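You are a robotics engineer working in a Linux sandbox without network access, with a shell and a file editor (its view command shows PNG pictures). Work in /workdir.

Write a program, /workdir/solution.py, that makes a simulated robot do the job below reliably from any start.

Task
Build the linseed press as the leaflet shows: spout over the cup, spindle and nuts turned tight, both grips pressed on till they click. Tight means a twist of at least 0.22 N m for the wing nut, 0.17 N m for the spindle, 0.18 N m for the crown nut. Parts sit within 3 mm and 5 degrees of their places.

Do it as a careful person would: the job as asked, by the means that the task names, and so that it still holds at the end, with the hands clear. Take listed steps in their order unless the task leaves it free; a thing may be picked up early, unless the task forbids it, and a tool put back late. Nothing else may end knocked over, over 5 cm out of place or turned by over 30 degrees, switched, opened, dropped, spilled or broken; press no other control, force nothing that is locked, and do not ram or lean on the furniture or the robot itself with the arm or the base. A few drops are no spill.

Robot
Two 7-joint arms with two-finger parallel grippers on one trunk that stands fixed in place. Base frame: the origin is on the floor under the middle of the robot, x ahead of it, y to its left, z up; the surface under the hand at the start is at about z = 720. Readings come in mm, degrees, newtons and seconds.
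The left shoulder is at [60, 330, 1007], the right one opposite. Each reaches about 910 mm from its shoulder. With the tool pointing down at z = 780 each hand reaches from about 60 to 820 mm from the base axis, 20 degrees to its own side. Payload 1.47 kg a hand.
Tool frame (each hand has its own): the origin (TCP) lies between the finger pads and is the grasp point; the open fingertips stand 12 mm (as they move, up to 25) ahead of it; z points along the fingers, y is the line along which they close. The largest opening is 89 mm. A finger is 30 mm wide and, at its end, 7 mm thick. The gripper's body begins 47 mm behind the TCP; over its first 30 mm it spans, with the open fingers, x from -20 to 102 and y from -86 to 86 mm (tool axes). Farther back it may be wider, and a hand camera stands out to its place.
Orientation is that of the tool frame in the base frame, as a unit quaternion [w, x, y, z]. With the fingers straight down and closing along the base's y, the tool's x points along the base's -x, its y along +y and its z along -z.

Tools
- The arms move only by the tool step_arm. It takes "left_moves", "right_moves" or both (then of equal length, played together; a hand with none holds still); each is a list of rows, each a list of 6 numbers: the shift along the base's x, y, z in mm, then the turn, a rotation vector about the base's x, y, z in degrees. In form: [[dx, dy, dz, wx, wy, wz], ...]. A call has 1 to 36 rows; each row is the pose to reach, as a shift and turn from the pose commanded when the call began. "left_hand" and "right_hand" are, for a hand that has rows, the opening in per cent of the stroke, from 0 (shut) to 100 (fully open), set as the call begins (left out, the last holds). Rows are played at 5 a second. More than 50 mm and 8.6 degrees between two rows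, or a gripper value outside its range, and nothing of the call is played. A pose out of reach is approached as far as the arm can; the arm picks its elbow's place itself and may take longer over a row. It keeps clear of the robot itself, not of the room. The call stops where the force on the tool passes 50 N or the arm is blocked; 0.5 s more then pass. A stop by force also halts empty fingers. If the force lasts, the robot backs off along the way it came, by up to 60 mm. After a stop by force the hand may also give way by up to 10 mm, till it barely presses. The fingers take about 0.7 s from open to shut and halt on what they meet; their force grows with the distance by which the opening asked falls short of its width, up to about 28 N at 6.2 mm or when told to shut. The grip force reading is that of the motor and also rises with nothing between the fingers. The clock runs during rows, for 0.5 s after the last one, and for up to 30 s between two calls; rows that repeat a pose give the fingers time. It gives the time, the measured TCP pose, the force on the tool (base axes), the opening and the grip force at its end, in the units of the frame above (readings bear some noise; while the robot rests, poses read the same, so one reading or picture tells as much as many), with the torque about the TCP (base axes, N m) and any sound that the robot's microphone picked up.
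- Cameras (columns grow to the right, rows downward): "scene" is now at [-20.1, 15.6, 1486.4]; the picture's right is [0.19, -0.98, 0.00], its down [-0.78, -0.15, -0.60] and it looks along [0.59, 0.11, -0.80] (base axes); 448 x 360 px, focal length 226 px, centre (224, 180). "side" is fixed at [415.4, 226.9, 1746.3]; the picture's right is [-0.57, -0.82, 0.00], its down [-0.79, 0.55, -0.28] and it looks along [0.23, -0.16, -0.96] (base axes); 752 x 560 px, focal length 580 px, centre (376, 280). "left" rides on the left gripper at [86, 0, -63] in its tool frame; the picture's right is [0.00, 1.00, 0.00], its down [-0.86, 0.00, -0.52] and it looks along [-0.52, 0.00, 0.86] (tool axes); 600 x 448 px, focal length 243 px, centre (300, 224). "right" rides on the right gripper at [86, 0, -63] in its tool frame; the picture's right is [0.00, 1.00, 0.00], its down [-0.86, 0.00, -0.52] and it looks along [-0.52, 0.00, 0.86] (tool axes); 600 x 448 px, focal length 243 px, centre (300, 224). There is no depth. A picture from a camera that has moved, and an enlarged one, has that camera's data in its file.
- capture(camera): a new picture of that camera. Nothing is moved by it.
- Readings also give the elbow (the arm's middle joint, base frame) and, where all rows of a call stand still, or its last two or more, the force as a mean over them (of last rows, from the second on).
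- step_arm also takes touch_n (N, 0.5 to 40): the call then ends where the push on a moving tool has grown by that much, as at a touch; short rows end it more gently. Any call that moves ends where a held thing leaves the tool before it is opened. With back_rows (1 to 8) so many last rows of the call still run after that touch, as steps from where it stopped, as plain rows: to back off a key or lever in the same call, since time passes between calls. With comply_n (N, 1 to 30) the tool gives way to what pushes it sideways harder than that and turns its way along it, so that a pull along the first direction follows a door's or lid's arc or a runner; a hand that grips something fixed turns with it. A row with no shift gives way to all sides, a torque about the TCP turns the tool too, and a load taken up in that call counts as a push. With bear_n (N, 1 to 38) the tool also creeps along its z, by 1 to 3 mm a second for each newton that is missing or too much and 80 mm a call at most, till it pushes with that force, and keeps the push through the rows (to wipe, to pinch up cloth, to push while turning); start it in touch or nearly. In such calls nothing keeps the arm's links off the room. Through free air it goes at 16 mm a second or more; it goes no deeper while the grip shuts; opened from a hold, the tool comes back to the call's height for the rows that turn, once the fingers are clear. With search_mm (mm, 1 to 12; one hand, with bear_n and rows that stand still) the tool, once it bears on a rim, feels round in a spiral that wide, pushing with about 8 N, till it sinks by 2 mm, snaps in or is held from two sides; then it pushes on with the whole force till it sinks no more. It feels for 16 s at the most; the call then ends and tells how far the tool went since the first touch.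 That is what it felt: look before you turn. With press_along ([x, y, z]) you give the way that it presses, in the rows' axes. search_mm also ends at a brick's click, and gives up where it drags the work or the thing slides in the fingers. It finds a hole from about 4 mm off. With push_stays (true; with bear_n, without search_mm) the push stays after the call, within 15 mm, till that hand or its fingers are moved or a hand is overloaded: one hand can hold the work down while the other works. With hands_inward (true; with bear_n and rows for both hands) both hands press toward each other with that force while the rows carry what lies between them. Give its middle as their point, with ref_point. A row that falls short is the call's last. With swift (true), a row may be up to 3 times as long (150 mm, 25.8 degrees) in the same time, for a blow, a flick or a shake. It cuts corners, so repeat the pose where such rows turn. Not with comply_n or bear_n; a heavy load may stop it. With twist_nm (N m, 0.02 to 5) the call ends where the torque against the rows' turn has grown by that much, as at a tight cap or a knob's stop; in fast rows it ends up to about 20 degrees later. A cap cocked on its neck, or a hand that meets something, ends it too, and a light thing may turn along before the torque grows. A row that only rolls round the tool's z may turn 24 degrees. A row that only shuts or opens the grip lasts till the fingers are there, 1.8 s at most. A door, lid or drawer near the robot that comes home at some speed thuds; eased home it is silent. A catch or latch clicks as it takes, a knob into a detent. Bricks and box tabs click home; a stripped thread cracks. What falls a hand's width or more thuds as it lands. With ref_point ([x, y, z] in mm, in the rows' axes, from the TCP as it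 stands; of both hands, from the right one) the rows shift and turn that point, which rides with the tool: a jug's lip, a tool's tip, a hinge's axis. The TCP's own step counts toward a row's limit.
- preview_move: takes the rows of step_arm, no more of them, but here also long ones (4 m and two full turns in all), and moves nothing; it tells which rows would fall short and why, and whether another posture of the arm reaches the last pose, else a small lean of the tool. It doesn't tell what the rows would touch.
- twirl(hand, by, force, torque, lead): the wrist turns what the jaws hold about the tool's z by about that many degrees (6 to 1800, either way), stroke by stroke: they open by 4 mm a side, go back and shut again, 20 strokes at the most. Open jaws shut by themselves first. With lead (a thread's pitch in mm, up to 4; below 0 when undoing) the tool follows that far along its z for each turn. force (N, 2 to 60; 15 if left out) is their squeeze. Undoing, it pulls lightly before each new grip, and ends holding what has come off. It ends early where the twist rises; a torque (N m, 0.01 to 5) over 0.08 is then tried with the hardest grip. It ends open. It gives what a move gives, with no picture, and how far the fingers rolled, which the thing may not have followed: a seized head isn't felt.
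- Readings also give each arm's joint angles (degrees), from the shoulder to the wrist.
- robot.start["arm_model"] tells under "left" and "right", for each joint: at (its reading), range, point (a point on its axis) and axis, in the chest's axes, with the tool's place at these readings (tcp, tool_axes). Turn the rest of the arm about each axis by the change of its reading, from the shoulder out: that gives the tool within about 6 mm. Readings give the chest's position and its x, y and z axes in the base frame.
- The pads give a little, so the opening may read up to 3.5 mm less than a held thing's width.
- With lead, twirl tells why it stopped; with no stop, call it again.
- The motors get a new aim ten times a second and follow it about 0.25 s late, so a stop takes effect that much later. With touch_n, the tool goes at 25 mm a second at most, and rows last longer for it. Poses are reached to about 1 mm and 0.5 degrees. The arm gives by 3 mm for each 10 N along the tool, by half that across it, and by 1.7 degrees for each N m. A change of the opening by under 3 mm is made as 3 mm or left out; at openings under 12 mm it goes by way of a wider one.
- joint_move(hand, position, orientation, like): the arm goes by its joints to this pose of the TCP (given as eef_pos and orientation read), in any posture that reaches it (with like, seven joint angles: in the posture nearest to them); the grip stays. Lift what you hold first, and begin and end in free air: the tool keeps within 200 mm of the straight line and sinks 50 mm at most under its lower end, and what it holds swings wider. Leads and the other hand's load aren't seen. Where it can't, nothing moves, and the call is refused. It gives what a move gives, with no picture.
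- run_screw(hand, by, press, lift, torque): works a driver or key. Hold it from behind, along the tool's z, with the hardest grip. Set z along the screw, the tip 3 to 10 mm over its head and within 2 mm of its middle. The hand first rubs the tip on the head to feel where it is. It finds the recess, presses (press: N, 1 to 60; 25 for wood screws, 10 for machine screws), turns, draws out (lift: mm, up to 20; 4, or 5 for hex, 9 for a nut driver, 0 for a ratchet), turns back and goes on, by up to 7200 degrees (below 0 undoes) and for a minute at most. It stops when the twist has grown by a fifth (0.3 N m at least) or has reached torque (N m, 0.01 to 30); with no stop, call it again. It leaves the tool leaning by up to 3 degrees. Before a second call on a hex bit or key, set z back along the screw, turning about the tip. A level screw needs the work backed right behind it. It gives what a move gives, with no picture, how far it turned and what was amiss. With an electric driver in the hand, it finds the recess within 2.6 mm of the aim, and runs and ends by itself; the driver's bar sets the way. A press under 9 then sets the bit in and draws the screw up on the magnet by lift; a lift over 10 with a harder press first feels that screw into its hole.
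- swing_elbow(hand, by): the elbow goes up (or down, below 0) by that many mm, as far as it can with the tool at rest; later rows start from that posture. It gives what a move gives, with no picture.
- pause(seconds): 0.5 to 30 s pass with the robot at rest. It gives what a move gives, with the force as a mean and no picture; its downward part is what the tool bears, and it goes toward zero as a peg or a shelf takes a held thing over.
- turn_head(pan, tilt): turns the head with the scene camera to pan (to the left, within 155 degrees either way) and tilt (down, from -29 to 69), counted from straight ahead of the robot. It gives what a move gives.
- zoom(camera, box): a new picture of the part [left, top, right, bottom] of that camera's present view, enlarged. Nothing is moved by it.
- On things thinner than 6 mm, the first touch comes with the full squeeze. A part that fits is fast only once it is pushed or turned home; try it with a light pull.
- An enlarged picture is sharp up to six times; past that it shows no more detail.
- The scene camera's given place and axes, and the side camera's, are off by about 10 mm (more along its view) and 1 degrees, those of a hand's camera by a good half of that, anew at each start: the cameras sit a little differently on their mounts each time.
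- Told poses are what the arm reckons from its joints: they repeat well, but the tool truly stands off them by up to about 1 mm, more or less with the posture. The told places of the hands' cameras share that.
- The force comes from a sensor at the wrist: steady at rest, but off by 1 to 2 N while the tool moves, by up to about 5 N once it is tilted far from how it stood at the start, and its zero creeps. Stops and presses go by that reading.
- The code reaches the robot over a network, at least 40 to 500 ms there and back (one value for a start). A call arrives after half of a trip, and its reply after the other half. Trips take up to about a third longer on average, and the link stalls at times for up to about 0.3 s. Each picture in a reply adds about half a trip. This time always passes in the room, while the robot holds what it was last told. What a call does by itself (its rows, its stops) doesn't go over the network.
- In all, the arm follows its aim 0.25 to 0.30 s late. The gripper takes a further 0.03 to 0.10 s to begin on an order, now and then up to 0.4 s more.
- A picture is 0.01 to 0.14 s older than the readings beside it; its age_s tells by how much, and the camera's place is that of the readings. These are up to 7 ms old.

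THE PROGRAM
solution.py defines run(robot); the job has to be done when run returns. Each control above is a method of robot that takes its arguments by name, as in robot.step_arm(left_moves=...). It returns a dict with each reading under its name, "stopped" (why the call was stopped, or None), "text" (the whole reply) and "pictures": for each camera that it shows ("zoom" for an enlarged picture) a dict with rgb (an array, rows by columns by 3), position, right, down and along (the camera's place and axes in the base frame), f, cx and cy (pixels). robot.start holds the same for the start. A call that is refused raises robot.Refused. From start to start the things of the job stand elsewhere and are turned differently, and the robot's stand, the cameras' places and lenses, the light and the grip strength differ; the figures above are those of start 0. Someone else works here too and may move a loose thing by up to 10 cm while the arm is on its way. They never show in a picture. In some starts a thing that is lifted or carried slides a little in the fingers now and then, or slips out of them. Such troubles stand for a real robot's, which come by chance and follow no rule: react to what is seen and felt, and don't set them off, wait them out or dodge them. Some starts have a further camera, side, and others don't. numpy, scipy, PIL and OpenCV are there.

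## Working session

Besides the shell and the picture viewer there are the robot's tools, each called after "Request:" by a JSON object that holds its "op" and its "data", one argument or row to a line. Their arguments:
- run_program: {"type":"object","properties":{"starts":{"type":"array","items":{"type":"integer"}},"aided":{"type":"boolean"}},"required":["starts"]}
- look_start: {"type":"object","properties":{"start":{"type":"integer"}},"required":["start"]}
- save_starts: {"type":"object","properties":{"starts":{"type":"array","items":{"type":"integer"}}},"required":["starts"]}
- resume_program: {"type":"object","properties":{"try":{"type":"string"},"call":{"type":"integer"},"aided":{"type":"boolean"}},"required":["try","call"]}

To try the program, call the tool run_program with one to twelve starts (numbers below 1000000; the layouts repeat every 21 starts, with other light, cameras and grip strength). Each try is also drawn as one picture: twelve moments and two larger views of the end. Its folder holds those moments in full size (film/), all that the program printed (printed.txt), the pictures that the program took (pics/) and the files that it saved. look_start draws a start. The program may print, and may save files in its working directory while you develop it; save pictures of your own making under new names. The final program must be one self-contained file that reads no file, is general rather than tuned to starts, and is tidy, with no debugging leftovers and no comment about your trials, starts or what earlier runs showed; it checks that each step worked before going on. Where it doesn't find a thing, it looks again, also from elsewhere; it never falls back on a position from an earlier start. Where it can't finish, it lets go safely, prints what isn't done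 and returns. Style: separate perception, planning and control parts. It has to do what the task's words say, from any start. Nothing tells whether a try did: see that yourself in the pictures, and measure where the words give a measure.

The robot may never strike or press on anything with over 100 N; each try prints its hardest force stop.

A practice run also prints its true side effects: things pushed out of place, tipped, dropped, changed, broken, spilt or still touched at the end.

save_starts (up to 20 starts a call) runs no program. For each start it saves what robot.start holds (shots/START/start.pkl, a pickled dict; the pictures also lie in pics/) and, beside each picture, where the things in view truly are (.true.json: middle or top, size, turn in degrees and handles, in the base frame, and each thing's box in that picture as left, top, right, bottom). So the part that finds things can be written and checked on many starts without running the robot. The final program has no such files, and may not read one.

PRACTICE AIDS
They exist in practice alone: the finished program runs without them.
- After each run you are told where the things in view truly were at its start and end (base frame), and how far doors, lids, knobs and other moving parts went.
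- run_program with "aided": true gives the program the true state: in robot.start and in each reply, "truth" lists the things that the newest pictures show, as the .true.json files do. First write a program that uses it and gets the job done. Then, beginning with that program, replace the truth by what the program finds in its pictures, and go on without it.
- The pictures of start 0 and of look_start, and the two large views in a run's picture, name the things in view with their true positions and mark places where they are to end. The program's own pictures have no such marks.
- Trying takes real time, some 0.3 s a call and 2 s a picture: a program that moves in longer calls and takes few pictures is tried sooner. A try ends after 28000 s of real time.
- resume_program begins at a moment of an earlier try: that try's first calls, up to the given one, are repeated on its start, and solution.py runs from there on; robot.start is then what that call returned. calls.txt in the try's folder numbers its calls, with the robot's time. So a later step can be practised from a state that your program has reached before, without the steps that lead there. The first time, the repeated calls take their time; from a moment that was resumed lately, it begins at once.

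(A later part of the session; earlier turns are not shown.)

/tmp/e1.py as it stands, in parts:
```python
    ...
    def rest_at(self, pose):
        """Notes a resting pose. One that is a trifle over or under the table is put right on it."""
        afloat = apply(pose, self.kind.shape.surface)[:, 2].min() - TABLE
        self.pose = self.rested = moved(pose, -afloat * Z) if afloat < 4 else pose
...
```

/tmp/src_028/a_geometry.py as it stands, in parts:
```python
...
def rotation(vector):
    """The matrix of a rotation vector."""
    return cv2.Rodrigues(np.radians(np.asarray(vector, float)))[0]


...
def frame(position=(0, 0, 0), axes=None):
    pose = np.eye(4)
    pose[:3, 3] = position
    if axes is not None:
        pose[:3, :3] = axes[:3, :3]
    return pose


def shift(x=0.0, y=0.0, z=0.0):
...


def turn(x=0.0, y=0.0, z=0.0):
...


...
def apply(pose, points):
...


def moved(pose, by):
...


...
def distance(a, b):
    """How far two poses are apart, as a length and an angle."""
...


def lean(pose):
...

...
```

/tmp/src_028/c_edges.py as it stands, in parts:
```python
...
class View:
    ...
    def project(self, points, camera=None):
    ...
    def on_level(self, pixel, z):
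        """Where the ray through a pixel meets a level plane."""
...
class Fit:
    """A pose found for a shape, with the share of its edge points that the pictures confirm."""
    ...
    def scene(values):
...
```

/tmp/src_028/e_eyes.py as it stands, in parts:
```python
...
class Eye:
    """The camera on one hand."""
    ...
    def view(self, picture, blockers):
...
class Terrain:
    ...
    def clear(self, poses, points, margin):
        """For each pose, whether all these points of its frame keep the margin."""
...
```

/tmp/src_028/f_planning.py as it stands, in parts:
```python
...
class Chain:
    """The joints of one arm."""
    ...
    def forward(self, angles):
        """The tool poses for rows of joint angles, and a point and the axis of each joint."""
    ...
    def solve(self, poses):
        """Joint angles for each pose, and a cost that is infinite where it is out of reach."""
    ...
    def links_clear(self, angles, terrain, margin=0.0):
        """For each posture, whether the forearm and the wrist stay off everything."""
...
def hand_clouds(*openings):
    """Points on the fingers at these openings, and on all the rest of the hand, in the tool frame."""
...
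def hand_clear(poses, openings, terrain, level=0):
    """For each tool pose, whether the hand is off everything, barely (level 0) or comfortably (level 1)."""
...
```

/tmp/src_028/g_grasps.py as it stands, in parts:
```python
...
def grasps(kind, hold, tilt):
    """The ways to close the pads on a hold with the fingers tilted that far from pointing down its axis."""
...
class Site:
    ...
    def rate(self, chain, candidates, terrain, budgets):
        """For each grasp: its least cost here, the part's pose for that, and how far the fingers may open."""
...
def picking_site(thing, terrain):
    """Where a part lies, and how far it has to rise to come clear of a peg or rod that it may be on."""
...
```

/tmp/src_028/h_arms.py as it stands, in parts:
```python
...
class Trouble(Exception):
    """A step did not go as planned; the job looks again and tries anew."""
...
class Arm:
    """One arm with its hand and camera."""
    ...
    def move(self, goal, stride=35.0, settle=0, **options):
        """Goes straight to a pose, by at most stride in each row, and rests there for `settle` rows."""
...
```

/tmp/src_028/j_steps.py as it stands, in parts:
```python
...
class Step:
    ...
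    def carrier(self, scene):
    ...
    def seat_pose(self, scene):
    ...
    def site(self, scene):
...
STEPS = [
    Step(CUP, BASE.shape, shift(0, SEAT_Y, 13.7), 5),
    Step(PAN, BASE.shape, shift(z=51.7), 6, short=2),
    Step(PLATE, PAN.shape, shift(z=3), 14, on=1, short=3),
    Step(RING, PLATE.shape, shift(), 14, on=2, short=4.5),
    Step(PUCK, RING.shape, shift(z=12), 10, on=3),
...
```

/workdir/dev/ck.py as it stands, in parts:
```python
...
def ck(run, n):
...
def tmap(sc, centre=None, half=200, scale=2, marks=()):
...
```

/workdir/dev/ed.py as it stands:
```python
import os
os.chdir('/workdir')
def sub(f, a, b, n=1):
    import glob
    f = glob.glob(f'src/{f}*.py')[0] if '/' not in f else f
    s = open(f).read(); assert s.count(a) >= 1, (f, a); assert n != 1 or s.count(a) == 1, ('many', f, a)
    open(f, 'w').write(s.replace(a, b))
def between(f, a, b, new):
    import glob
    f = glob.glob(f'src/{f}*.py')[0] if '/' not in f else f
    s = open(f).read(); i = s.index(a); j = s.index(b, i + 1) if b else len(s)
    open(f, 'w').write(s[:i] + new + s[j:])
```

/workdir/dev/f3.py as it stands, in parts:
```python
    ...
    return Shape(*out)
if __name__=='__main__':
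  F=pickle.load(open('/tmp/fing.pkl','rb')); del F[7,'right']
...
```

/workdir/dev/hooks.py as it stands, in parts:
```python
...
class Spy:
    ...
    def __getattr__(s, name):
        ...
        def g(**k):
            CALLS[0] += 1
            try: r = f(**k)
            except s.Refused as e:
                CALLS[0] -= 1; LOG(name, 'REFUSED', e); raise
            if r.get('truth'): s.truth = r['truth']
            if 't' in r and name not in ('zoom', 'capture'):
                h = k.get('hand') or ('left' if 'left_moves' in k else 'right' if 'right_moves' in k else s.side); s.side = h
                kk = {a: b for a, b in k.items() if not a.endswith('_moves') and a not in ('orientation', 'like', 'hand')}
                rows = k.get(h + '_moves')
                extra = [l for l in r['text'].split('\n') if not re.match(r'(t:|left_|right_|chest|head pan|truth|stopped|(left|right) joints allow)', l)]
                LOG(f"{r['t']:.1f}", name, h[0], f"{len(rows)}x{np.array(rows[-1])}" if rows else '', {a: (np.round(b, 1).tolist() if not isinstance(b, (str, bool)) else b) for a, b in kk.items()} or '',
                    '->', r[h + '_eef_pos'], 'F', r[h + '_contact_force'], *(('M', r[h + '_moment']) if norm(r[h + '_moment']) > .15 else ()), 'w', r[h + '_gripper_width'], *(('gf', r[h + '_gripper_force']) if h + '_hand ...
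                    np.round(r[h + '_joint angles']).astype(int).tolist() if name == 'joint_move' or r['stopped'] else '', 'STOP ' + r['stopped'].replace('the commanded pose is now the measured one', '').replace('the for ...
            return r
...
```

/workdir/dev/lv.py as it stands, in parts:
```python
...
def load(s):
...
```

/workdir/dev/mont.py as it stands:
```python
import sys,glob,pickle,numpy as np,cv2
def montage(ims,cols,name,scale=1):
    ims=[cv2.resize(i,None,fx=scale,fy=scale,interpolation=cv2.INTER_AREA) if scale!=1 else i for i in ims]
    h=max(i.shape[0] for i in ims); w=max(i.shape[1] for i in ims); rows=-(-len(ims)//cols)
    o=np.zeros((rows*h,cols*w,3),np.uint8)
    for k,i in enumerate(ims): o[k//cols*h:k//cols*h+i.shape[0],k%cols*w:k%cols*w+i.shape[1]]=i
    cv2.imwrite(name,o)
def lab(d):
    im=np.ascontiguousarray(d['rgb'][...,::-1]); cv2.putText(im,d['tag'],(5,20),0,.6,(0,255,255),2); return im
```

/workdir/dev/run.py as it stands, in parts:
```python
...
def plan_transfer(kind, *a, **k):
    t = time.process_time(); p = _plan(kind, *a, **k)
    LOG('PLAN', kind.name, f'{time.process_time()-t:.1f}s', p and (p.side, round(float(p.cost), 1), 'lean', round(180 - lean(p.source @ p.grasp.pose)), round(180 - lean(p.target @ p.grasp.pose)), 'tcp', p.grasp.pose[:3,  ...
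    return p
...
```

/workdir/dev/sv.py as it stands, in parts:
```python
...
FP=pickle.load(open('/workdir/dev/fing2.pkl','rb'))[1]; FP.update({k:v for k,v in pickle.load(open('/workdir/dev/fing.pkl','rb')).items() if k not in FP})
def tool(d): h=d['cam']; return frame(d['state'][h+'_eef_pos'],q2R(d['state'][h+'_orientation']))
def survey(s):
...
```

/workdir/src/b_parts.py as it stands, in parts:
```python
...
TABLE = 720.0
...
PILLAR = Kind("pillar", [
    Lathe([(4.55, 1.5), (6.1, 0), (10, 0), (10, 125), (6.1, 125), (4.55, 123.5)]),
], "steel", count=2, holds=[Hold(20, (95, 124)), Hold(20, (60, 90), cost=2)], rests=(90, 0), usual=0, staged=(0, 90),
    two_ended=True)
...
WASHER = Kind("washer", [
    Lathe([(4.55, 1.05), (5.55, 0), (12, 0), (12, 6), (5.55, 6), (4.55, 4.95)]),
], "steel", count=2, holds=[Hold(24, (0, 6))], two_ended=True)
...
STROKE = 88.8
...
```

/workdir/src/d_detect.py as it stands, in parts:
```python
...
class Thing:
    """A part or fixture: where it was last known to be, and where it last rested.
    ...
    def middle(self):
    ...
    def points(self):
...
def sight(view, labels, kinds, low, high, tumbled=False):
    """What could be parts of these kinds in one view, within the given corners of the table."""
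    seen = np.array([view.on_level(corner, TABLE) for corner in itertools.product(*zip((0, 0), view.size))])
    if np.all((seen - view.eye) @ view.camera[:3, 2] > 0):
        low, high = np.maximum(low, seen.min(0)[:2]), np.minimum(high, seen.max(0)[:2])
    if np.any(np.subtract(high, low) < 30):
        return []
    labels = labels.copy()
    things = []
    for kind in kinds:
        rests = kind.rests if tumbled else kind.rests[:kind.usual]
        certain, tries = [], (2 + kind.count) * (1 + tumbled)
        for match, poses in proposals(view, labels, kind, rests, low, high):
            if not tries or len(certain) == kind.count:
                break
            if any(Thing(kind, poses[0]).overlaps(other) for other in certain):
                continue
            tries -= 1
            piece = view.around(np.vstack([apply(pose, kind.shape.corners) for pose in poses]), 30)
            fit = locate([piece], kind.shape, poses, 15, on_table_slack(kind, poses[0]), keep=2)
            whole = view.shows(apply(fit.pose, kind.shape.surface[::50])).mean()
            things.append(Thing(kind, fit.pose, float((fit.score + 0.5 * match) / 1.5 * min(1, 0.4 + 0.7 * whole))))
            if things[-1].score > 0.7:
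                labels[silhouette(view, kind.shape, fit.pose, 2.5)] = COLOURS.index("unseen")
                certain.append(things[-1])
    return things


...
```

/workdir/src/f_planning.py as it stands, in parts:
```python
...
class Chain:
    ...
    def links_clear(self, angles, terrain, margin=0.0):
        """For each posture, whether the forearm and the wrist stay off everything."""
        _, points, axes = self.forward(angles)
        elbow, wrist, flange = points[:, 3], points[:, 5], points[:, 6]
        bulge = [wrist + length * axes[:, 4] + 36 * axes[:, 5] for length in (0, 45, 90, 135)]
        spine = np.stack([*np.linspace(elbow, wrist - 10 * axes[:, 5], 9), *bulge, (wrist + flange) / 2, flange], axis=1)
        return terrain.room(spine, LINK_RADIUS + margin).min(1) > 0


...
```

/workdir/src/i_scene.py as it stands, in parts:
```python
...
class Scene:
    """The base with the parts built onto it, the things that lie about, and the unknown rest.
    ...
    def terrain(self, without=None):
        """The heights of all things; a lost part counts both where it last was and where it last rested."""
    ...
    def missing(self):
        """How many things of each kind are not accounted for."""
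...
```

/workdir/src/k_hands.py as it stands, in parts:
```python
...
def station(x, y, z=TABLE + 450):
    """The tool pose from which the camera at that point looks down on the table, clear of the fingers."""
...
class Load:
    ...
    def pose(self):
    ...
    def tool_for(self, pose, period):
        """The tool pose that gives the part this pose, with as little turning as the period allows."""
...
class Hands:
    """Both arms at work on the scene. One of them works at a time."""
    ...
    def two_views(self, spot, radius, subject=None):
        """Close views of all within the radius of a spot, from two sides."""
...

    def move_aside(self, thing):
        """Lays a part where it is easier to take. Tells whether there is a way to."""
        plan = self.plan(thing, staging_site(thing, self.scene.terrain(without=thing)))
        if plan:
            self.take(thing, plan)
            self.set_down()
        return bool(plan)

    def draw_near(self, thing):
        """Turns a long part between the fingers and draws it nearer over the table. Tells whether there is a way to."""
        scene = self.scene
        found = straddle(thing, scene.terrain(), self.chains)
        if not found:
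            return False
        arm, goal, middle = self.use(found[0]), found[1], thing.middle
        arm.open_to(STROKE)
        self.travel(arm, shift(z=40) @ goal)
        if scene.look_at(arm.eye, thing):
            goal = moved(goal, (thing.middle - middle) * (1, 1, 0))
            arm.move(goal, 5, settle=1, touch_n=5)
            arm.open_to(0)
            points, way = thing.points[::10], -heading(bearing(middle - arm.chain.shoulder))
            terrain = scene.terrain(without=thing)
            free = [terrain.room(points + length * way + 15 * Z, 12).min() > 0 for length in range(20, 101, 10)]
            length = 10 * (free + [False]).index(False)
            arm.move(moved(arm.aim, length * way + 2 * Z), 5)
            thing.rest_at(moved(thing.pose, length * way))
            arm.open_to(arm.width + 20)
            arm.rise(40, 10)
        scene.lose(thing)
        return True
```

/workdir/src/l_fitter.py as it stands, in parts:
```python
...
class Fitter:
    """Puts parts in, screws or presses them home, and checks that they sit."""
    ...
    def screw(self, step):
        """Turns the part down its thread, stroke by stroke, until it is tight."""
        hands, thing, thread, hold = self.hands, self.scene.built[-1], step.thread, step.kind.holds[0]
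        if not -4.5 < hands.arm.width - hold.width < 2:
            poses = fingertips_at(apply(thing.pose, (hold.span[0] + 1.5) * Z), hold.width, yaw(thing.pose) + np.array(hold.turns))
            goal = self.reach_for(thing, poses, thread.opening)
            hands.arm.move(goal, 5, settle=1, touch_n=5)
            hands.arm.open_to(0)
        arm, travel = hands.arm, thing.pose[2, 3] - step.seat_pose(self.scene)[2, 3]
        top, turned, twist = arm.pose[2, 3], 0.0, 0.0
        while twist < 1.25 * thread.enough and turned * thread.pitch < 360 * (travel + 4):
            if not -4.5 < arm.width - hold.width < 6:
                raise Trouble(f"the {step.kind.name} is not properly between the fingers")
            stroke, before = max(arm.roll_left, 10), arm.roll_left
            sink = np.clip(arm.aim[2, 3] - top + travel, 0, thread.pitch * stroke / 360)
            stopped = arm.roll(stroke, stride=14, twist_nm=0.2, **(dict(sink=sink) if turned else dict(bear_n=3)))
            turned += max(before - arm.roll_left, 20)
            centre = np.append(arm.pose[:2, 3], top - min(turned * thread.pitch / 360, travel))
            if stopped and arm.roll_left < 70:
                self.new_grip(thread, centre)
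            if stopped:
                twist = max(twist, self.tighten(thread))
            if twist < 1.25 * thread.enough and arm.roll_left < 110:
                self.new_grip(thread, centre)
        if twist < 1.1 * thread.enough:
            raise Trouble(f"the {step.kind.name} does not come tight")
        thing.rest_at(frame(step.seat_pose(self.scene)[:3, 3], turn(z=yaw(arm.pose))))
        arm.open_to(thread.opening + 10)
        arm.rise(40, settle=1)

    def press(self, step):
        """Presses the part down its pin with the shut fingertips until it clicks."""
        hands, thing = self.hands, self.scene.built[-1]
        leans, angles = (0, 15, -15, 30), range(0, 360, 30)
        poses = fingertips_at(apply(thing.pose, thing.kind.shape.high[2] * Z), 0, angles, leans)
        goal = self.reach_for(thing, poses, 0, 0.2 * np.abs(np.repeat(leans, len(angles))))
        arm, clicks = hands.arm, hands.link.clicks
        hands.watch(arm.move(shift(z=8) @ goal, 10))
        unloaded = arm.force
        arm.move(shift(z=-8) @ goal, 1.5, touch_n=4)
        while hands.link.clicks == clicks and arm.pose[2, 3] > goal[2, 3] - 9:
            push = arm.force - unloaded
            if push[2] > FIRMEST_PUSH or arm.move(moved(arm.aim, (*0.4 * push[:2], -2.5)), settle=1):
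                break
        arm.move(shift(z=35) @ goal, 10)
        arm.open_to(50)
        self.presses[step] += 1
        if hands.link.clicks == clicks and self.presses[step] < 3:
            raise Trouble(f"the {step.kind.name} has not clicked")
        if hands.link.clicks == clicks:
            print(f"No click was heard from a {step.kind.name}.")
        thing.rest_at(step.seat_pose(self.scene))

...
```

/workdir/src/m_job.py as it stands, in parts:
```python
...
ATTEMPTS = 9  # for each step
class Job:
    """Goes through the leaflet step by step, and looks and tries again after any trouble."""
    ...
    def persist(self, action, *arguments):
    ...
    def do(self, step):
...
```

View /tmp/m.png

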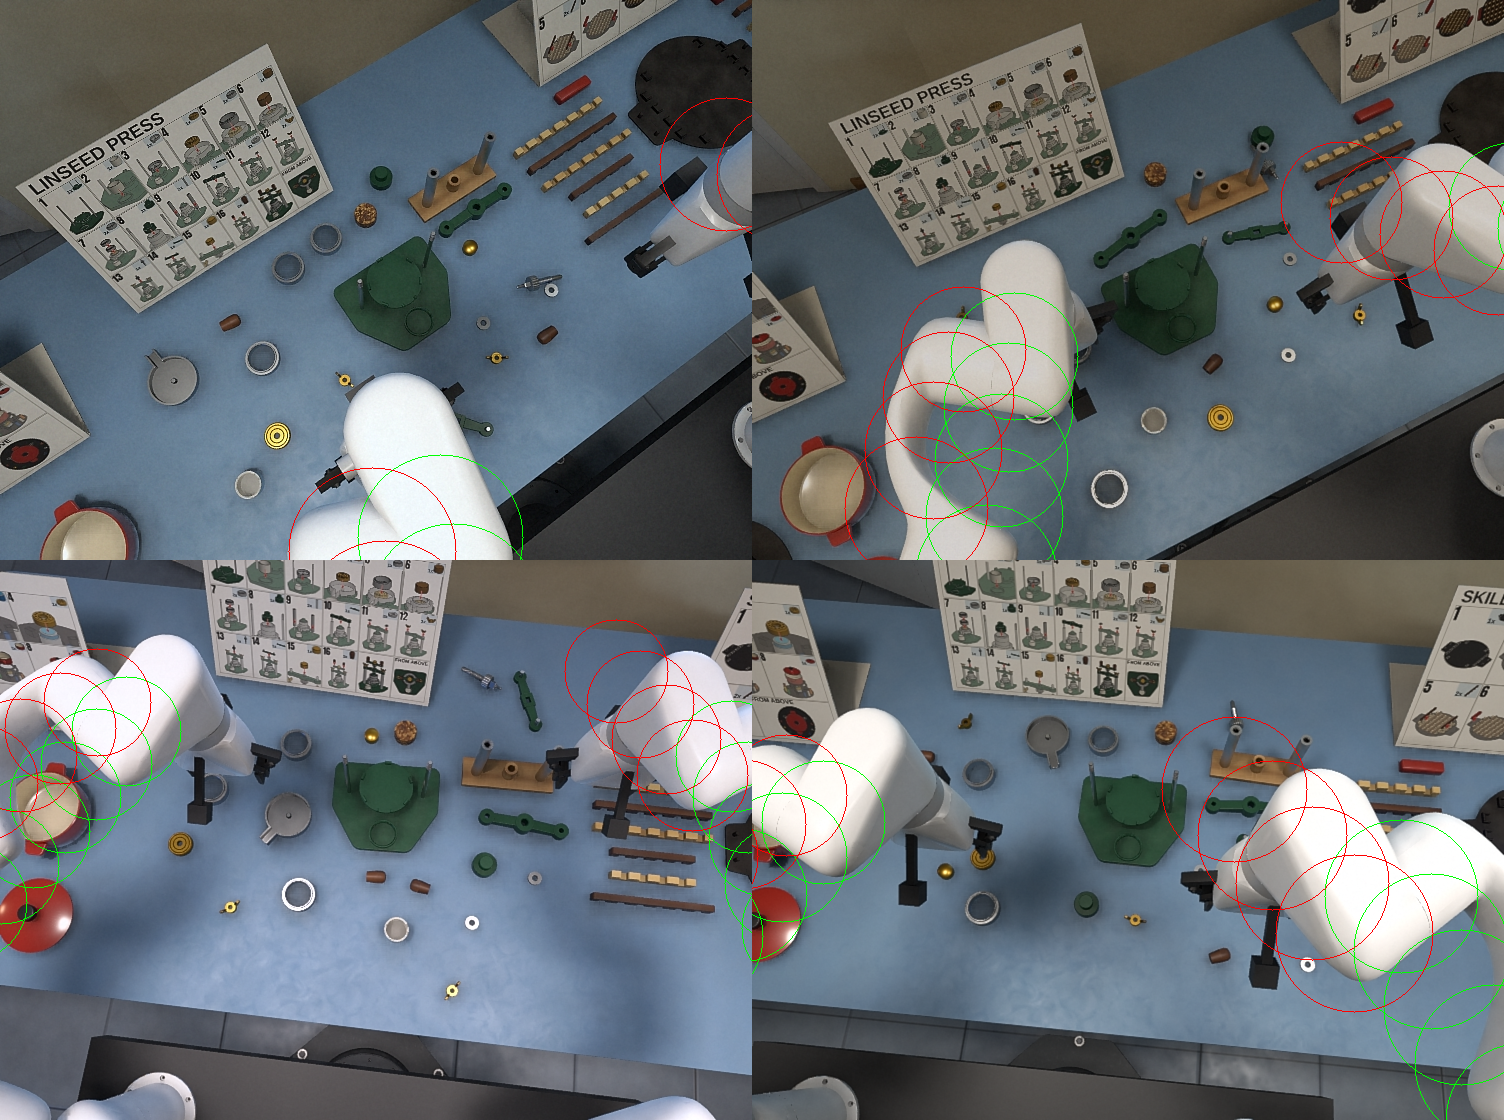

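```bash
cd /workdir; cat > /tmp/e3.py <<'EOF'
exec(open('/workdir/dev/ed.py').read())
sub('f_', '''        bulge = [wrist + length * axes[:, 4] + 36 * axes[:, 5] for length in (0, 45, 90, 135)]
        spine = np.stack([*np.linspace(elbow, wrist - 10 * axes[:, 5], 9), *bulge,''', '''        back, outward = np.sign(self.shoulder[1]) * axes[:, 4:6].transpose(1, 0, 2)
        bulge = [wrist + length * back + 38 * outward for length in (0, 45, 90, 135)]
        spine = np.stack([*np.linspace(elbow, wrist - 10 * outward, 9), *bulge,''')
EOF
python3 /tmp/e3.py
cat > dev/sim.py <<'EOF'
"""Planning-only simulation: perfect perception and tracking. usage: sim.py layout[,layout...] [verbose]"""
exec(open('/workdir/dev/ck.py').read())
import time
VERB = [False]
def say(*a):
    if VERB[0]: print('   ', *a)
class Fake:
    class Refused(Exception): pass
    def __init__(s, start):
        s.start = start; s.r = dict(start); s.ch = {k: Chain(start, k) for k in ('left', 'right')}; s.aim = {}; s.job = None; s.held = None; s.notes = []
    def put(s, side, pose):
        a, c = s.ch[side].solve([pose])
        s.aim[side] = pose
        s.r[side + '_eef_pos'] = pose[:3, 3]; s.r[side + '_orientation'] = np.roll(Rotation.from_matrix(pose[:3, :3]).as_quat(), 1); s.r[side + '_joint angles'] = a[0]
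        tool = s.ch[side].forward(a)[0][0]
        if distance(tool, pose)[0] > 3: s.notes.append(f'unreach{s.job.done}:{pose[:3,3].round().tolist()}')
        s.r['stopped'] = None; s.r['text'] = ''
        return dict(s.r)
    def step_arm(s, **k):
        side = 'left' if 'left_moves' in k else 'right'; row = np.array(k[side + '_moves'][-1]); a = s.aim[side]
        if side + '_hand' in k: s.r[side + '_gripper_width'] = k[side + '_hand'] * STROKE / 100
        return s.put(side, frame(a[:3, 3] + row[:3], rotation(row[3:]) @ a[:3, :3]))
    def joint_move(s, hand, position, orientation, like):
        return s.put(hand, frame(position, Rotation.from_quat(np.roll(orientation, -1)).as_matrix()))
def _shut(self, width): self.open_to(width - 1); return True
Arm.shut_on = Arm.pinch = _shut
Scene.look_at = lambda *a: True
Scene.look_at_press = lambda *a: True
Hands.look_in_hand = lambda *a: None
Eye.close_up = lambda self, *a, **k: types.SimpleNamespace(eye=(self.arm.pose @ self.mount)[:3, 3])
def follow(view, shape, pose, *a, **k): return Fit(pose, .9, 500)
def _rt(self, step):
    c = step.carrier(self.scene); self.hands.two_views(apply(c.pose, step.turned.middle), step.turned.radius + 8, c); c.rest_at(c.pose @ turn(z=RNG.uniform(0, 180)))
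Fitter.read_turn = _rt
def _lower(self, step, seat):
    h = self.hands; h.arm.move(shift(z=step.short) @ h.load.tool_for(seat, step.period)); return True
Fitter.lower = _lower
_screw = Fitter.screw
def _tight(self, thread): return .5
Fitter.tighten = _tight
_roll = Arm.roll
def roll(self, angle, sink=0., **k):
    _roll(self, angle, sink); return 'twist' if 'twist_nm' in k and 'bear_n' not in k else None
Arm.roll = roll
_ng = Fitter.new_grip
def ng(self, thread, centre):
    _ng(self, thread, centre); self.hands.arm.open_to(self.scene.built[-1].kind.holds[0].width)
Fitter.new_grip = ng
_open = Arm.open_to
def open_to(self, opening):
    if opening == 0 and sys._getframe(1).f_code.co_name == 'screw': opening = self.link.robot.job.scene.built[-1].kind.holds[0].width
    return _open(self, opening)
Arm.open_to = open_to
_press = Fitter.press
def press(self, step): self.presses[step] = 5; _press(self, step)
Fitter.press = press
def _examine(self, kind, spot, guesses=(), subject=None):
    self.two_views(spot + 8 * Z, kind.shape.radius + 25, subject)
    return Thing(kind, guesses[0], .9, True)
Hands.examine = _examine
_plan0 = plan_transfer
def plan_transfer(kind, *a, **k):
    t = time.process_time(); p = _plan0(kind, *a, **k)
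    say('PLAN', kind.name, f'{time.process_time()-t:.1f}s', p and (p.side, round(float(p.cost), 1), 'lean', round(180 - lean(p.source @ p.grasp.pose)), round(180 - lean(p.target @ p.grasp.pose)), 'tcp', p.grasp.pose[:3, 3].round().tolist(), 'w', p.grasp.width, 'from', p.source[:3, 3].round().tolist(), 'to', p.target[:3, 3].round().tolist(), round(lean(p.target))))
    return p
_T0 = Trouble.__init__
def _t(self, *a): say('TROUBLE', *a, sys._getframe(2).f_code.co_name, sys._getframe(3).f_code.co_name); NOTES.append(f'T{JOB[0].done}:' + a[0][:30]); _T0(self, *a)
Trouble.__init__ = _t
def note(cls, name):
    f = getattr(cls, name)
    def g(self, thing, *a, **k):
        r = f(self, thing, *a, **k); NOTES.append(f'{name}{JOB[0].done}:{thing.kind.name}' + ('' if r or r is None else '(no)')); return r
    setattr(cls, name, g)
for _n in ('move_aside', 'draw_near', 'rake'):
    if hasattr(Hands, _n): note(Hands, _n)
NOTES = []; JOB = [None]; RNG = np.random.default_rng(0)
_print = print
def scene_of(n):
    return ck(f'{"027" if n < 12 else "028"}_start{n}', 46)
def make(n, edit=None):
    sc, _, d = scene_of(n)
    if edit: edit(sc)
    rb = Fake(d['start']); job = rb.job = JOB[0] = Job(rb); job.scene.__dict__.update(sc.__dict__); NOTES.clear(); rb.notes = NOTES
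    for side, arm in job.hands.arms.items():
        job.hands.link.readings = rb.put(side, d['aims'][side]); arm.aim = d['aims'][side]
    return job
def simulate(n, edit=None, steps=None):
    job = make(n, edit); t = time.process_time()
    if job.scene.missing(): NOTES.append('MISSING ' + str({k.name: c for k, c in job.scene.missing().items()}))
    global ATTEMPTS; ATTEMPTS = 3
    if hasattr(job, 'bring_base_near'): 
        try: job.persist(job.bring_base_near)
        except Trouble: pass
    for step in STEPS[:steps]:
        say('STEP', job.done, step.kind.name)
        try: job.do(step)
        except Trouble as e:
            NOTES.append(f'FAIL{job.done}:{step.kind.name}'); sc = job.scene; job.hands.load = None; sc.lost.clear()
            if len(sc.built) == job.done:
                things = [t_ for t_ in sc.loose if t_.kind is step.kind]
                if things: NOTES.append(str(things[0].middle[:2].round().tolist())); sc.loose.remove(things[0])
                sc.built.append(Thing(step.kind, step.seat_pose(sc)))
            job.done += 1
            for side, arm in job.hands.arms.items():
                job.hands.link.readings = job.hands.link.robot.put(side, station(400, 480 * np.sign(arm.chain.shoulder[1]))); arm.aim = arm.pose
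    print(n, f'{time.process_time()-t:.0f}s', [x for i, x in enumerate(NOTES) if x not in NOTES[:i]], flush=True)
    return job
def print(*a, **k):
    if not str(a[0]).startswith('No click'): _print(*a, **k)
if __name__ == '__main__' and sys.argv[0].endswith('sim.py'):
    VERB[0] = len(sys.argv) > 2
    for n in sys.argv[1].split(','): simulate(int(n))
EOF
timeout 500 python3 dev/sim.py 4 v 2>&1 | tail -60
```

```text
    STEP 0 cup
    PLAN cup 0.2s ('right', 0.7, 'lean', 0, 0, 'tcp', [0.0, 0.0, 33.0], 'w', 42, 'from', [334.0, 260.0, 720.0], 'to', [484.0, -54.0, 734.0], 0)
    STEP 1 pan
    PLAN pan 0.8s ('left', 9.5, 'lean', 0, 0, 'tcp', [0.0, 0.0, 20.0], 'w', 84, 'from', [688.0, 10.0, 720.0], 'to', [563.0, -54.0, 772.0], 0)
    STEP 2 plate
    PLAN plate 0.3s ('right', 8.1, 'lean', 0, 0, 'tcp', [0.0, 0.0, 25.0], 'w', 43.2, 'from', [251.0, 194.0, 720.0], 'to', [563.0, -54.0, 775.0], 0)
    STEP 3 ring
    PLAN ring 1.3s ('left', 9.0, 'lean', 0, 0, 'tcp', [0.0, 0.0, 32.0], 'w', 58.4, 'from', [639.0, 124.0, 725.0], 'to', [563.0, -54.0, 775.0], 0)
    PLAN ring 1.0s ('left', 9.0, 'lean', 0, 0, 'tcp', [0.0, 0.0, 32.0], 'w', 58.4, 'from', [340.0, 104.0, 720.0], 'to', [563.0, -54.0, 775.0], 0)
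    PLAN ring 2.0s ('left', 9.0, 'lean', 0, 0, 'tcp', [0.0, 0.0, 32.0], 'w', 58.4, 'from', [462.0, 168.0, 728.0], 'to', [563.0, -54.0, 775.0], 0)
    STEP 4 puck
    PLAN puck 1.0s ('left', 9.9, 'lean', 10, 10, 'tcp', [3.0, 0.0, 36.0], 'w', 41.6, 'from', [727.0, 188.0, 720.0], 'to', [563.0, -54.0, 787.0], 0)
    STEP 5 ring
    PLAN ring 0.1s ('left', 2.2, 'lean', 0, 0, 'tcp', [0.0, 0.0, 26.0], 'w', 58.4, 'from', [340.0, 104.0, 720.0], 'to', [563.0, -54.0, 793.0], 0)
    PLAN ring 0.2s ('right', 1.6, 'lean', 0, 0, 'tcp', [0.0, 0.0, 24.0], 'w', 58.4, 'from', [462.0, 168.0, 728.0], 'to', [563.0, -54.0, 793.0], 0)
    STEP 6 ring
    PLAN ring 0.2s ('left', 2.2, 'lean', 0, 0, 'tcp', [0.0, 0.0, 26.0], 'w', 58.4, 'from', [340.0, 104.0, 720.0], 'to', [563.0, -54.0, 811.0], 0)
    STEP 7 piston
    PLAN piston 0.2s ('right', 3.7, 'lean', 0, 0, 'tcp', [0.0, 0.0, 50.0], 'w', 24, 'from', [398.0, -71.0, 720.0], 'to', [563.0, -54.0, 811.0], 0)
    STEP 8 pillar
    PLAN pillar 0.2s ('right', 0.7, 'lean', 0, 0, 'tcp', [0.0, 0.0, 131.0], 'w', 20, 'from', [675.0, -341.0, 727.0], 'to', [562.0, 14.0, 734.0], 0)
    PLAN pillar 0.2s ('right', 0.7, 'lean', 0, 0, 'tcp', [0.0, 0.0, 131.0], 'w', 20, 'from', [682.0, -221.0, 727.0], 'to', [562.0, 14.0, 734.0], 0)
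    STEP 9 pillar
    PLAN pillar 0.2s ('right', 0.8, 'lean', 0, 0, 'tcp', [0.0, 0.0, 131.0], 'w', 20, 'from', [675.0, -341.0, 727.0], 'to', [563.0, -122.0, 734.0], 0)
    STEP 10 crosshead
    PLAN crosshead 0.2s ('left', 1.7, 'lean', 0, 0, 'tcp', [0.0, 0.0, 30.0], 'w', 34, 'from', [353.0, -199.0, 720.0], 'to', [563.0, -54.0, 859.0], 0)
    STEP 11 washer
    PLAN washer 0.2s ('right', 8.9, 'lean', 0, 0, 'tcp', [0.0, 0.0, 25.0], 'w', 24, 'from', [535.0, -337.0, 720.0], 'to', [562.0, 14.0, 877.0], 0)
    PLAN washer 0.2s ('right', 9.0, 'lean', 0, 0, 'tcp', [0.0, 0.0, 25.0], 'w', 24, 'from', [685.0, -87.0, 720.0], 'to', [562.0, 14.0, 877.0], 0)
    STEP 12 washer
    PLAN washer 0.2s ('right', 9.0, 'lean', 0, 0, 'tcp', [0.0, 0.0, 25.0], 'w', 24, 'from', [685.0, -87.0, 720.0], 'to', [563.0, -122.0, 877.0], 0)
    STEP 13 wing nut
    PLAN wing nut 0.2s ('right', 4.9, 'lean', 0, 0, 'tcp', [0.0, 0.0, 26.0], 'w', 18.2, 'from', [381.0, -0.0, 720.0], 'to', [562.0, 14.0, 883.0], 0)
    PLAN wing nut 0.1s ('right', 4.5, 'lean', 0, 0, 'tcp', [0.0, 0.0, 26.0], 'w', 18.2, 'from', [417.0, -321.0, 720.0], 'to', [562.0, 14.0, 883.0], 0)
    STEP 14 wing nut
    PLAN wing nut 0.1s ('right', 4.9, 'lean', 0, 0, 'tcp', [0.0, 0.0, 26.0], 'w', 18.2, 'from', [381.0, -0.0, 720.0], 'to', [563.0, -122.0, 883.0], 0)
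    STEP 15 spindle
    PLAN spindle 0.3s None
    PLAN spindle 1.6s ('right', 19.0, 'lean', 5, 5, 'tcp', [15.0, 0.0, 68.0], 'w', 27.8, 'from', [657.0, -132.0, 724.0], 'to', [460.0, 120.0, 724.0], 80)
    PLAN spindle 0.3s ('right', 10.7, 'lean', 20, 60, 'tcp', [15.0, 0.0, 71.0], 'w', 27.8, 'from', [460.0, 120.0, 724.0], 'to', [563.0, -54.0, 849.0], 0)
    STEP 16 bar
    PLAN bar 0.2s ('right', 6.6, 'lean', 0, 0, 'tcp', [0.0, 0.0, 30.0], 'w', 22.8, 'from', [477.0, -246.0, 720.0], 'to', [563.0, -54.0, 916.0], 0)
    STEP 17 crown nut
    PLAN crown nut 0.2s ('right', 3.3, 'lean', 0, 0, 'tcp', [0.0, 0.0, 30.0], 'w', 26.8, 'from', [549.0, 151.0, 720.0], 'to', [563.0, -54.0, 928.0], 0)
    STEP 18 grip
    PLAN grip 0.2s ('left', 14.8, 'lean', 30, 60, 'tcp', [19.0, 0.0, 34.0], 'w', 23, 'from', [520.0, 218.0, 731.0], 'to', [517.0, -29.0, 927.0], 0)
    PLAN grip 0.2s None
    STEP 19 grip
    PLAN grip 0.2s None
    PLAN grip 0.4s None
    TROUBLE the grip has to be sought attempt persist
    PLAN grip 0.2s None
    PLAN grip 0.4s ('left', 3.8, 'lean', 10, 10, 'tcp', [10.0, 0.0, 38.0], 'w', 23, 'from', [663.0, -53.0, 720.0], 'to', [609.0, -78.0, 927.0], 0)
4 28s ['move_aside15:spindle', 'move_aside19:grip(no)', 'draw_near19:grip', 'T19:the grip has to be sought']
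```

```bash
cd /workdir; cat > /tmp/e4.py <<'EOF'
exec(open('/workdir/dev/ed.py').read())
sub('d_', '''            things.append(Thing(kind, fit.pose, float((fit.score + 0.5 * match) / 1.5 * min(1, 0.4 + 0.7 * whole))))
''', '''            middle, level = apply(fit.pose, kind.shape.middle), apply(frame(poses[0][:3, 3], fit.pose), kind.shape.middle)[2]
            pose = moved(fit.pose, view.on_level(view.project(middle), level) - middle)
            things.append(Thing(kind, pose, float((fit.score + 0.5 * match) / 1.5 * min(1, 0.4 + 0.7 * whole))))
''')
sub('dev/sim.py', "    if edit: edit(sc)\n", "    for t in sc.loose:\n        t.rest_at(moved(t.pose, (TABLE + 12 * (t.kind is PILLAR) - t.points[:, 2].min()) * Z))\n    if edit: edit(sc)\n")
EOF
python3 /tmp/e4.py; export OMP_NUM_THREADS=1 OPENBLAS_NUM_THREADS=1; (timeout 570 python3 dev/sim.py 0,1,2,3,5,6,7,8,9,10 > /tmp/s1.txt 2>&1 &  timeout 570 python3 dev/sim.py 11,12,13,14,15,16,17,18,19 > /tmp/s2.txt 2>&1; wait); cut -c1-700 /tmp/s1.txt /tmp/s2.txt
```

```text
0 25s ['move_aside7:piston(no)', 'T7:there is no way to take the pi', 'FAIL7:piston', '[819.0, -68.0]', 'move_aside12:washer(no)', 'move_aside12:spindle']
1 14s []
2 25s ['move_aside15:spindle(no)', 'move_aside15:bar', 'draw_near15:spindle', 'T15:the spindle has to be sought', 'T17:there is no free way', 'FAIL17:crown nut', '[760.0, 63.0]']
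3 15s []
5 16s ['move_aside19:grip']
6 21s ['move_aside10:crosshead(no)', 'draw_near10:crosshead(no)', 'T10:there is no way to take the cr', 'FAIL10:crosshead', '[917.0, -244.0]']
7 18s ['T1:there is no free way', 'FAIL1:pan', 'move_aside15:spindle', 'move_aside19:grip(no)', 'draw_near19:grip', 'T19:the grip has to be sought']
8 17s ['move_aside19:grip']
9 19s ['T9:there is no free way', 'FAIL9:pillar', '[751.0, -255.0]', 'move_aside11:washer(no)', 'T11:there is no way to take the wa', 'FAIL11:washer', '[748.0, -76.0]', 'move_aside12:washer(no)', 'T12:there is no way to take the wa', 'FAIL12:washer', '[353.0, -316.0]', 'move_aside16:bar']
10 16s ['move_aside15:spindle(no)', 'draw_near15:spindle', 'T15:the spindle has to be sought', 'move_aside19:grip']
11 22s ['move_aside1:pan(no)', 'move_aside1:wing nut(no)', 'T1:there is no way to take the pa', 'FAIL1:pan', '[898.0, -154.0]', 'move_aside14:wing nut(no)', 'move_aside14:spindle', 'draw_near14:wing nut', 'T14:the wing nut has to be sought', 'move_aside19:grip']
12 57s ['move_aside1:pan', 'T1:there is no way to take the pa', 'FAIL1:pan', '[595.0, 285.0]', 'move_aside11:washer', 'T11:there is no way to take the wa', 'FAIL11:washer', '[415.0, 30.0]', 'T13:no hand can get over the wing ', 'unreach13:[772.0, -171.0, 993.0]', 'FAIL13:wing nut', '[588.0, 24.0]', 'T14:the wing nut has to be sought', 'move_aside19:grip(no)', 'draw_near19:grip', 'T19:the grip has to be sought']
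13 19s ['move_aside1:pan', 'move_aside12:washer(no)', 'T12:there is no way to take the wa', 'FAIL12:washer', '[373.0, -381.0]', 'move_aside19:grip(no)', 'draw_near19:grip(no)', 'T19:there is no way to take the gr', 'FAIL19:grip', '[701.0, -44.0]']
14 17s ['move_aside19:grip']
15 17s ['move_aside19:grip(no)', 'draw_near19:grip', 'T19:the grip has to be sought']
16 13s ['move_aside12:washer(no)', 'T12:there is no way to take the wa', 'FAIL12:washer', '[296.0, -304.0]']
17 19s ['move_aside11:washer(no)', 'T11:there is no way to take the wa', 'FAIL11:washer', '[863.0, -129.0]', 'move_aside12:washer(no)', 'T12:there is no way to take the wa', 'FAIL12:washer', '[840.0, -375.0]', 'move_aside16:bar', 'move_aside19:grip']
18 16s ['move_aside15:spindle(no)', 'draw_near15:spindle', 'T15:the spindle has to be sought']
19 13s ['move_aside19:grip']
```

```bash
cd /workdir; cat > /tmp/t2.py <<'EOF'
exec(open('/workdir/dev/sim.py').read())
ims=[]
for n,p in ((9,(748,-76)),(9,(353,-316)),(13,(373,-381)),(16,(296,-304)),(17,(863,-129)),(17,(840,-375)),(13,(701,-44)),(0,(819,-68)),(2,(760,63)),(6,(917,-244)),(11,(898,-154)),(9,(751,-255))):
    job=make(n); im=tmap(job.scene,p,half=140,scale=2,marks=[p]); cv2.putText(im,f'{n} {p}',(4,16),0,.55,(255,255,255),2); ims.append(im)
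cv2.imwrite('/tmp/m.png',np.vstack([np.hstack(ims[i:i+4]) for i in (0,4,8)]))
EOF
python3 /tmp/t2.py
```

```text
(no output)
```

View /tmp/m.png

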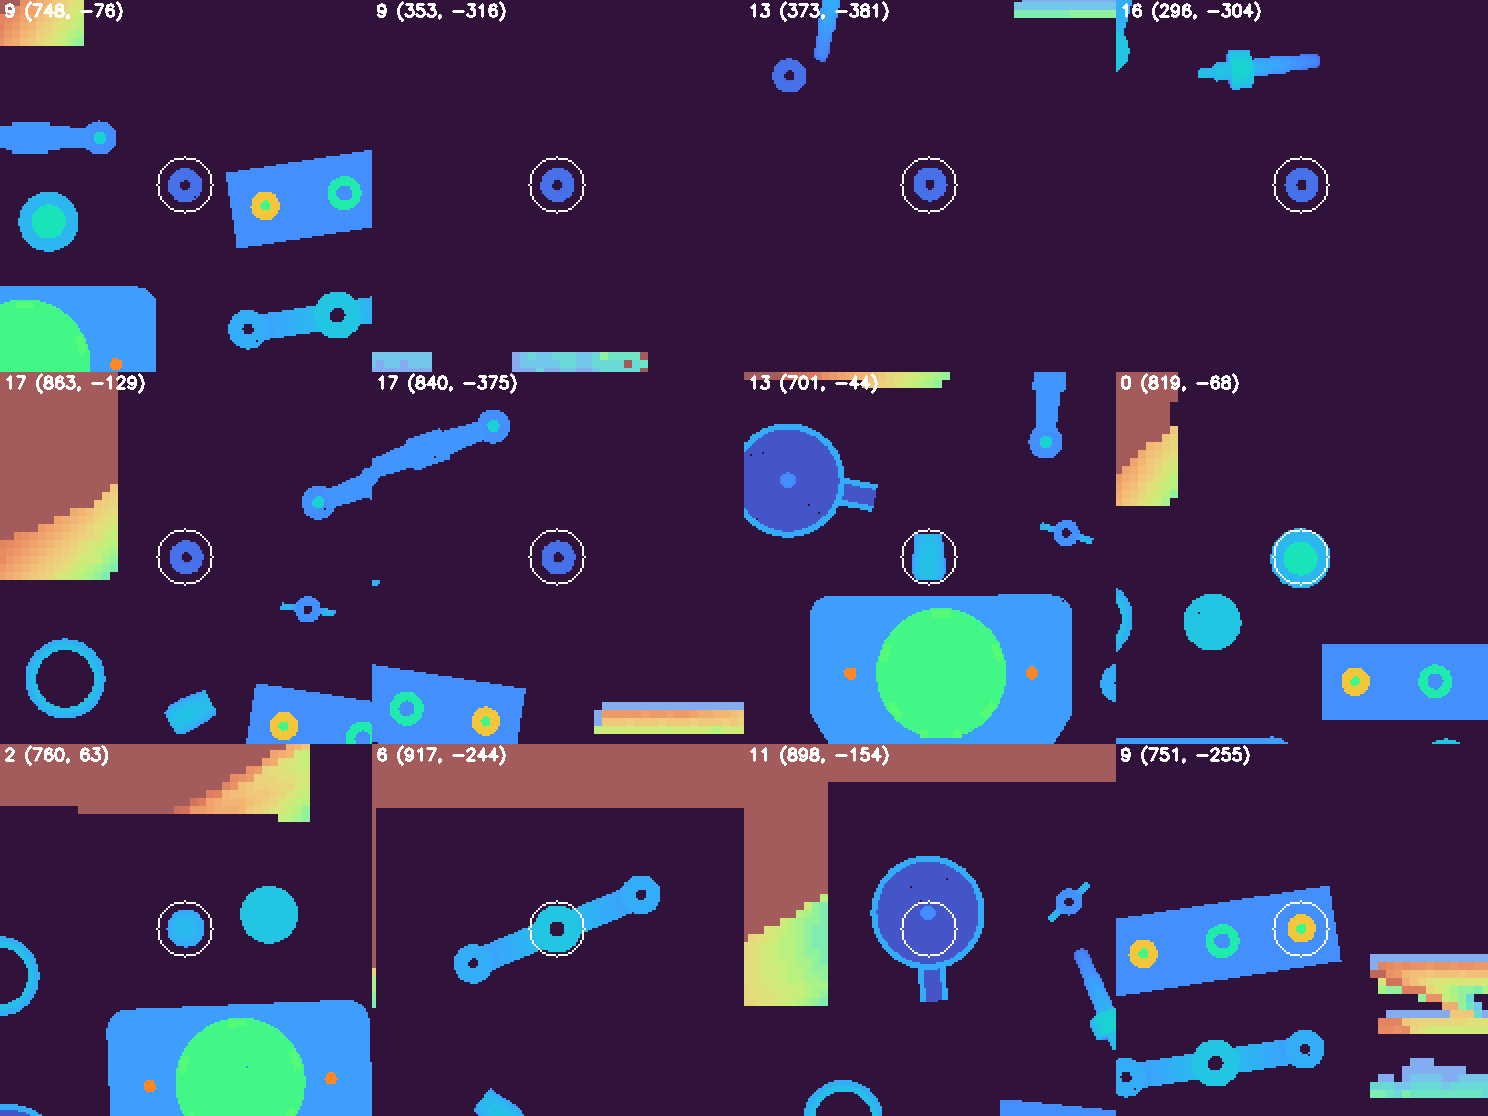

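```bash
cd /workdir; cat > /tmp/t2.py <<'EOF'
exec(open('/workdir/dev/sim.py').read())
for n in (16,13,9):
  job=make(n); sc=job.scene
  for w in [t for t in sc.loose if t.kind is WASHER]:
    ter=sc.terrain(without=w); site=picking_site(w,ter); print(n,w.pose[:3,3],lean(w.pose),site.rise, w.score)
    for tilt in (0,10,30):
        c=grasps(WASHER,WASHER.holds[0],tilt)
        r=site.rate(job.hands.chains['right'],c,ter,np.full(len(c),60.))[0]
        f=hand_clouds(24)[0]
        print(tilt,len(c),r.round(1)[:6],[round(float(apply(w.pose@g.pose,f)[:,2].min()),2) for g in c][:6])
EOF
python3 /tmp/t2.py
```

```text
16 [417.34 -71.66 720.  ] 0.0 55.0 0.8550268056352773
0 5 [inf inf inf inf 2.6] [713.0, 715.0, 717.0, 719.0, 721.0]
10 28 [inf inf inf inf inf inf] [713.08, 713.08, 713.08, 713.08, 715.08, 715.08]
30 18 [inf inf inf inf inf inf] [713.14, 713.14, 713.14, 713.14, 715.14, 715.14]
16 [ 296.09 -304.44  720.  ] 0.0 55.0 0.8924501587503846
0 5 [inf inf inf inf inf] [713.0, 715.0, 717.0, 719.0, 721.0]
10 28 [inf inf inf inf inf inf] [713.08, 713.08, 713.08, 713.08, 715.08, 715.08]
30 18 [inf inf inf inf inf inf] [713.14, 713.14, 713.14, 713.14, 715.14, 715.14]
13 [ 373.39 -381.01  720.  ] 0.0 55.0 0.8133990959272343
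0 5 [inf inf inf inf inf] [713.0, 715.0, 717.0, 719.0, 721.0]
10 28 [inf inf inf inf inf inf] [713.08, 713.08, 713.08, 713.08, 715.08, 715.08]
30 18 [inf inf inf inf inf inf] [713.14, 713.14, 713.14, 713.14, 715.14, 715.14]
13 [ 454.7  -275.57  720.  ] 0.0 55.0 0.6834964682302406
0 5 [inf inf inf inf  3.] [713.0, 715.0, 717.0, 719.0, 721.0]
10 28 [inf inf inf inf inf inf] [713.08, 713.08, 713.08, 713.08, 715.08, 715.08]
30 18 [inf inf inf inf inf inf] [713.14, 713.14, 713.14, 713.14, 715.14, 715.14]
9 [747.56 -75.85 720.  ] 0.0 55.0 0.8532799695797063
0 5 [inf inf inf inf inf] [713.0, 715.0, 717.0, 719.0, 721.0]
10 28 [inf inf inf inf inf inf] [713.08, 713.08, 713.08, 713.08, 715.08, 715.08]
30 18 [inf inf inf inf inf inf] [713.14, 713.14, 713.14, 713.14, 715.14, 715.14]
9 [ 353.13 -316.14  720.  ] 0.0 55.0 0.7873486918305043
0 5 [inf inf inf inf inf] [713.0, 715.0, 717.0, 719.0, 721.0]
10 28 [inf inf inf inf inf inf] [713.08, 713.08, 713.08, 713.08, 715.08, 715.08]
30 18 [inf inf inf inf inf inf] [713.14, 713.14, 713.14, 713.14, 715.14, 715.14]
```

```bash
cd /workdir; cat > /tmp/t2.py <<'EOF'
exec(open('/workdir/dev/sim.py').read())
for n,x in ((16,296),(13,373),(9,748),(9,353),(17,863),(17,840)):
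  job=make(n); sc=job.scene
  for w in [t for t in sc.loose if t.kind is WASHER and abs(t.middle[0]-x)<3]:
    ter=sc.terrain(without=w); site=picking_site(w,ter); print(n,w.pose[:3,3])
    ch=job.hands.chains['right']
    for tilt in (0,10,20,30,45,60):
        c=grasps(WASHER,WASHER.holds[0],tilt)
        tools=(site.poses[None]@np.array([g.pose for g in c])[:,None]).reshape(-1,4,4)
        a,cost=ch.solve(tools); ok=np.isfinite(cost); hc=hand_clear(tools,(24,31),ter); lc=ch.links_clear(a,ter); a2,c2=ch.solve(shift(z=55)@tools)
        print('  ',tilt,len(c),'reach',ok.sum(),'hand',hc.sum(),'both',(ok&hc).sum(),'links',(ok&hc&lc).sum(),'up',(ok&hc&lc&np.isfinite(c2)).sum(), a[hc][0].round() if hc.any() else '')
print(ch.limits)
EOF
python3 /tmp/t2.py
```

```text
16 [ 296.09 -304.44  720.  ]
   0 5 reach 0 hand 24 both 0 links 0 up 0 [   6.  -10.    0.  176.   -0.   14. -174.]
   10 28 reach 381 hand 0 both 0 links 0 up 0 
   20 22 reach 440 hand 0 both 0 links 0 up 0 
   30 18 reach 292 hand 0 both 0 links 0 up 0 
   45 16 reach 151 hand 0 both 0 links 0 up 0 
   60 20 reach 200 hand 0 both 0 links 0 up 0 
13 [ 373.39 -381.01  720.  ]
   0 5 reach 110 hand 24 both 22 links 0 up 0 [ -9.   3.   0. 160.  -0.  17. 171.]
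   10 28 reach 630 hand 0 both 0 links 0 up 0 
   20 22 reach 457 hand 0 both 0 links 0 up 0 
   30 18 reach 360 hand 0 both 0 links 0 up 0 
   45 16 reach 282 hand 0 both 0 links 0 up 0 
   60 20 reach 260 hand 0 both 0 links 0 up 0 
9 [747.56 -75.85 720.  ]
   0 5 reach 0 hand 2 both 0 links 0 up 0 [ 20.  81.   0.  28.   0.  77. 155.]
   10 28 reach 236 hand 0 both 0 links 0 up 0 
   20 22 reach 209 hand 0 both 0 links 0 up 0 
   30 18 reach 180 hand 0 both 0 links 0 up 0 
   45 16 reach 159 hand 0 both 0 links 0 up 0 
   60 20 reach 190 hand 0 both 0 links 0 up 0 
9 [ 353.13 -316.14  720.  ]
   0 5 reach 110 hand 24 both 22 links 0 up 0 [   3.   -0.    0.  165.   -0.   16. -177.]
   10 28 reach 628 hand 0 both 0 links 0 up 0 
   20 22 reach 440 hand 0 both 0 links 0 up 0 
   30 18 reach 351 hand 0 both 0 links 0 up 0 
   45 16 reach 257 hand 0 both 0 links 0 up 0 
   60 20 reach 210 hand 0 both 0 links 0 up 0 
17 [ 862.98 -129.3   720.  ]
   0 5 reach 0 hand 0 both 0 links 0 up 0 
   10 28 reach 0 hand 0 both 0 links 0 up 0 
   20 22 reach 0 hand 0 both 0 links 0 up 0 
   30 18 reach 29 hand 0 both 0 links 0 up 0 
   45 16 reach 73 hand 0 both 0 links 0 up 0 
   60 20 reach 102 hand 0 both 0 links 0 up 0 
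17 [ 840.16 -375.3   720.  ]
   0 5 reach 0 hand 24 both 0 links 0 up 0 [ -3.  55.   0. 110.   0. 323. 174.]
   10 28 reach 0 hand 0 both 0 links 0 up 0 
   20 22 reach 107 hand 0 both 0 links 0 up 0 
   30 18 reach 117 hand 0 both 0 links 0 up 0 
   45 16 reach 120 hand 0 both 0 links 0 up 0 
   60 20 reach 150 hand 0 both 0 links 0 up 0 
[[-175.  175.]
 [-116.  118.]
 [-175.  175.]
 [  -3.  181.]
 [-175.  175.]
 [ -95.  178.]
 [-175.  175.]]
```

```bash
cd /workdir; cat > /tmp/t2.py <<'EOF'
exec(open('/workdir/dev/sim.py').read())
ims=[]
for n in range(20):
    job=make(n); im=tmap(job.scene,scale=1/3); cv2.putText(im,f'{n}',(4,16),0,.55,(255,255,255),2); ims.append(im)
cv2.imwrite('/tmp/m.png',np.vstack([np.hstack(ims[i:i+4]) for i in range(0,20,4)]))
EOF
python3 /tmp/t2.py; ls runs/028_start13/pics | head -60 | tr '\n' ' '
```

```text
000_left.json 000_left.png 000_right.json 000_right.png 000_scene.json 000_scene.png 000_side.json 000_side.png 006_zoom.json 006_zoom.png 008_zoom.json 008_zoom.png 010_zoom.json 010_zoom.png 011_zoom.json 011_zoom.png 014_zoom.json 014_zoom.png 015_zoom.json 015_zoom.png 016_zoom.json 016_zoom.png 017_zoom.json 017_zoom.png 018_zoom.json 018_zoom.png 019_zoom.json 019_zoom.png 020_left.json 020_left.png 024_zoom.json 024_zoom.png 026_zoom.json 026_zoom.png 028_zoom.json 028_zoom.png 029_zoom.json 029_zoom.png 032_zoom.json 032_zoom.png 033_zoom.json 033_zoom.png 034_zoom.json 034_zoom.png 035_zoom.json 035_zoom.png 036_zoom.json 036_zoom.png 037_zoom.json 037_zoom.png 038_right.json 038_right.png 040_zoom.json 040_zoom.png 041_zoom.json 041_zoom.png 042_zoom.json 042_zoom.png 044_zoom.json 044_zoom.png 
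```

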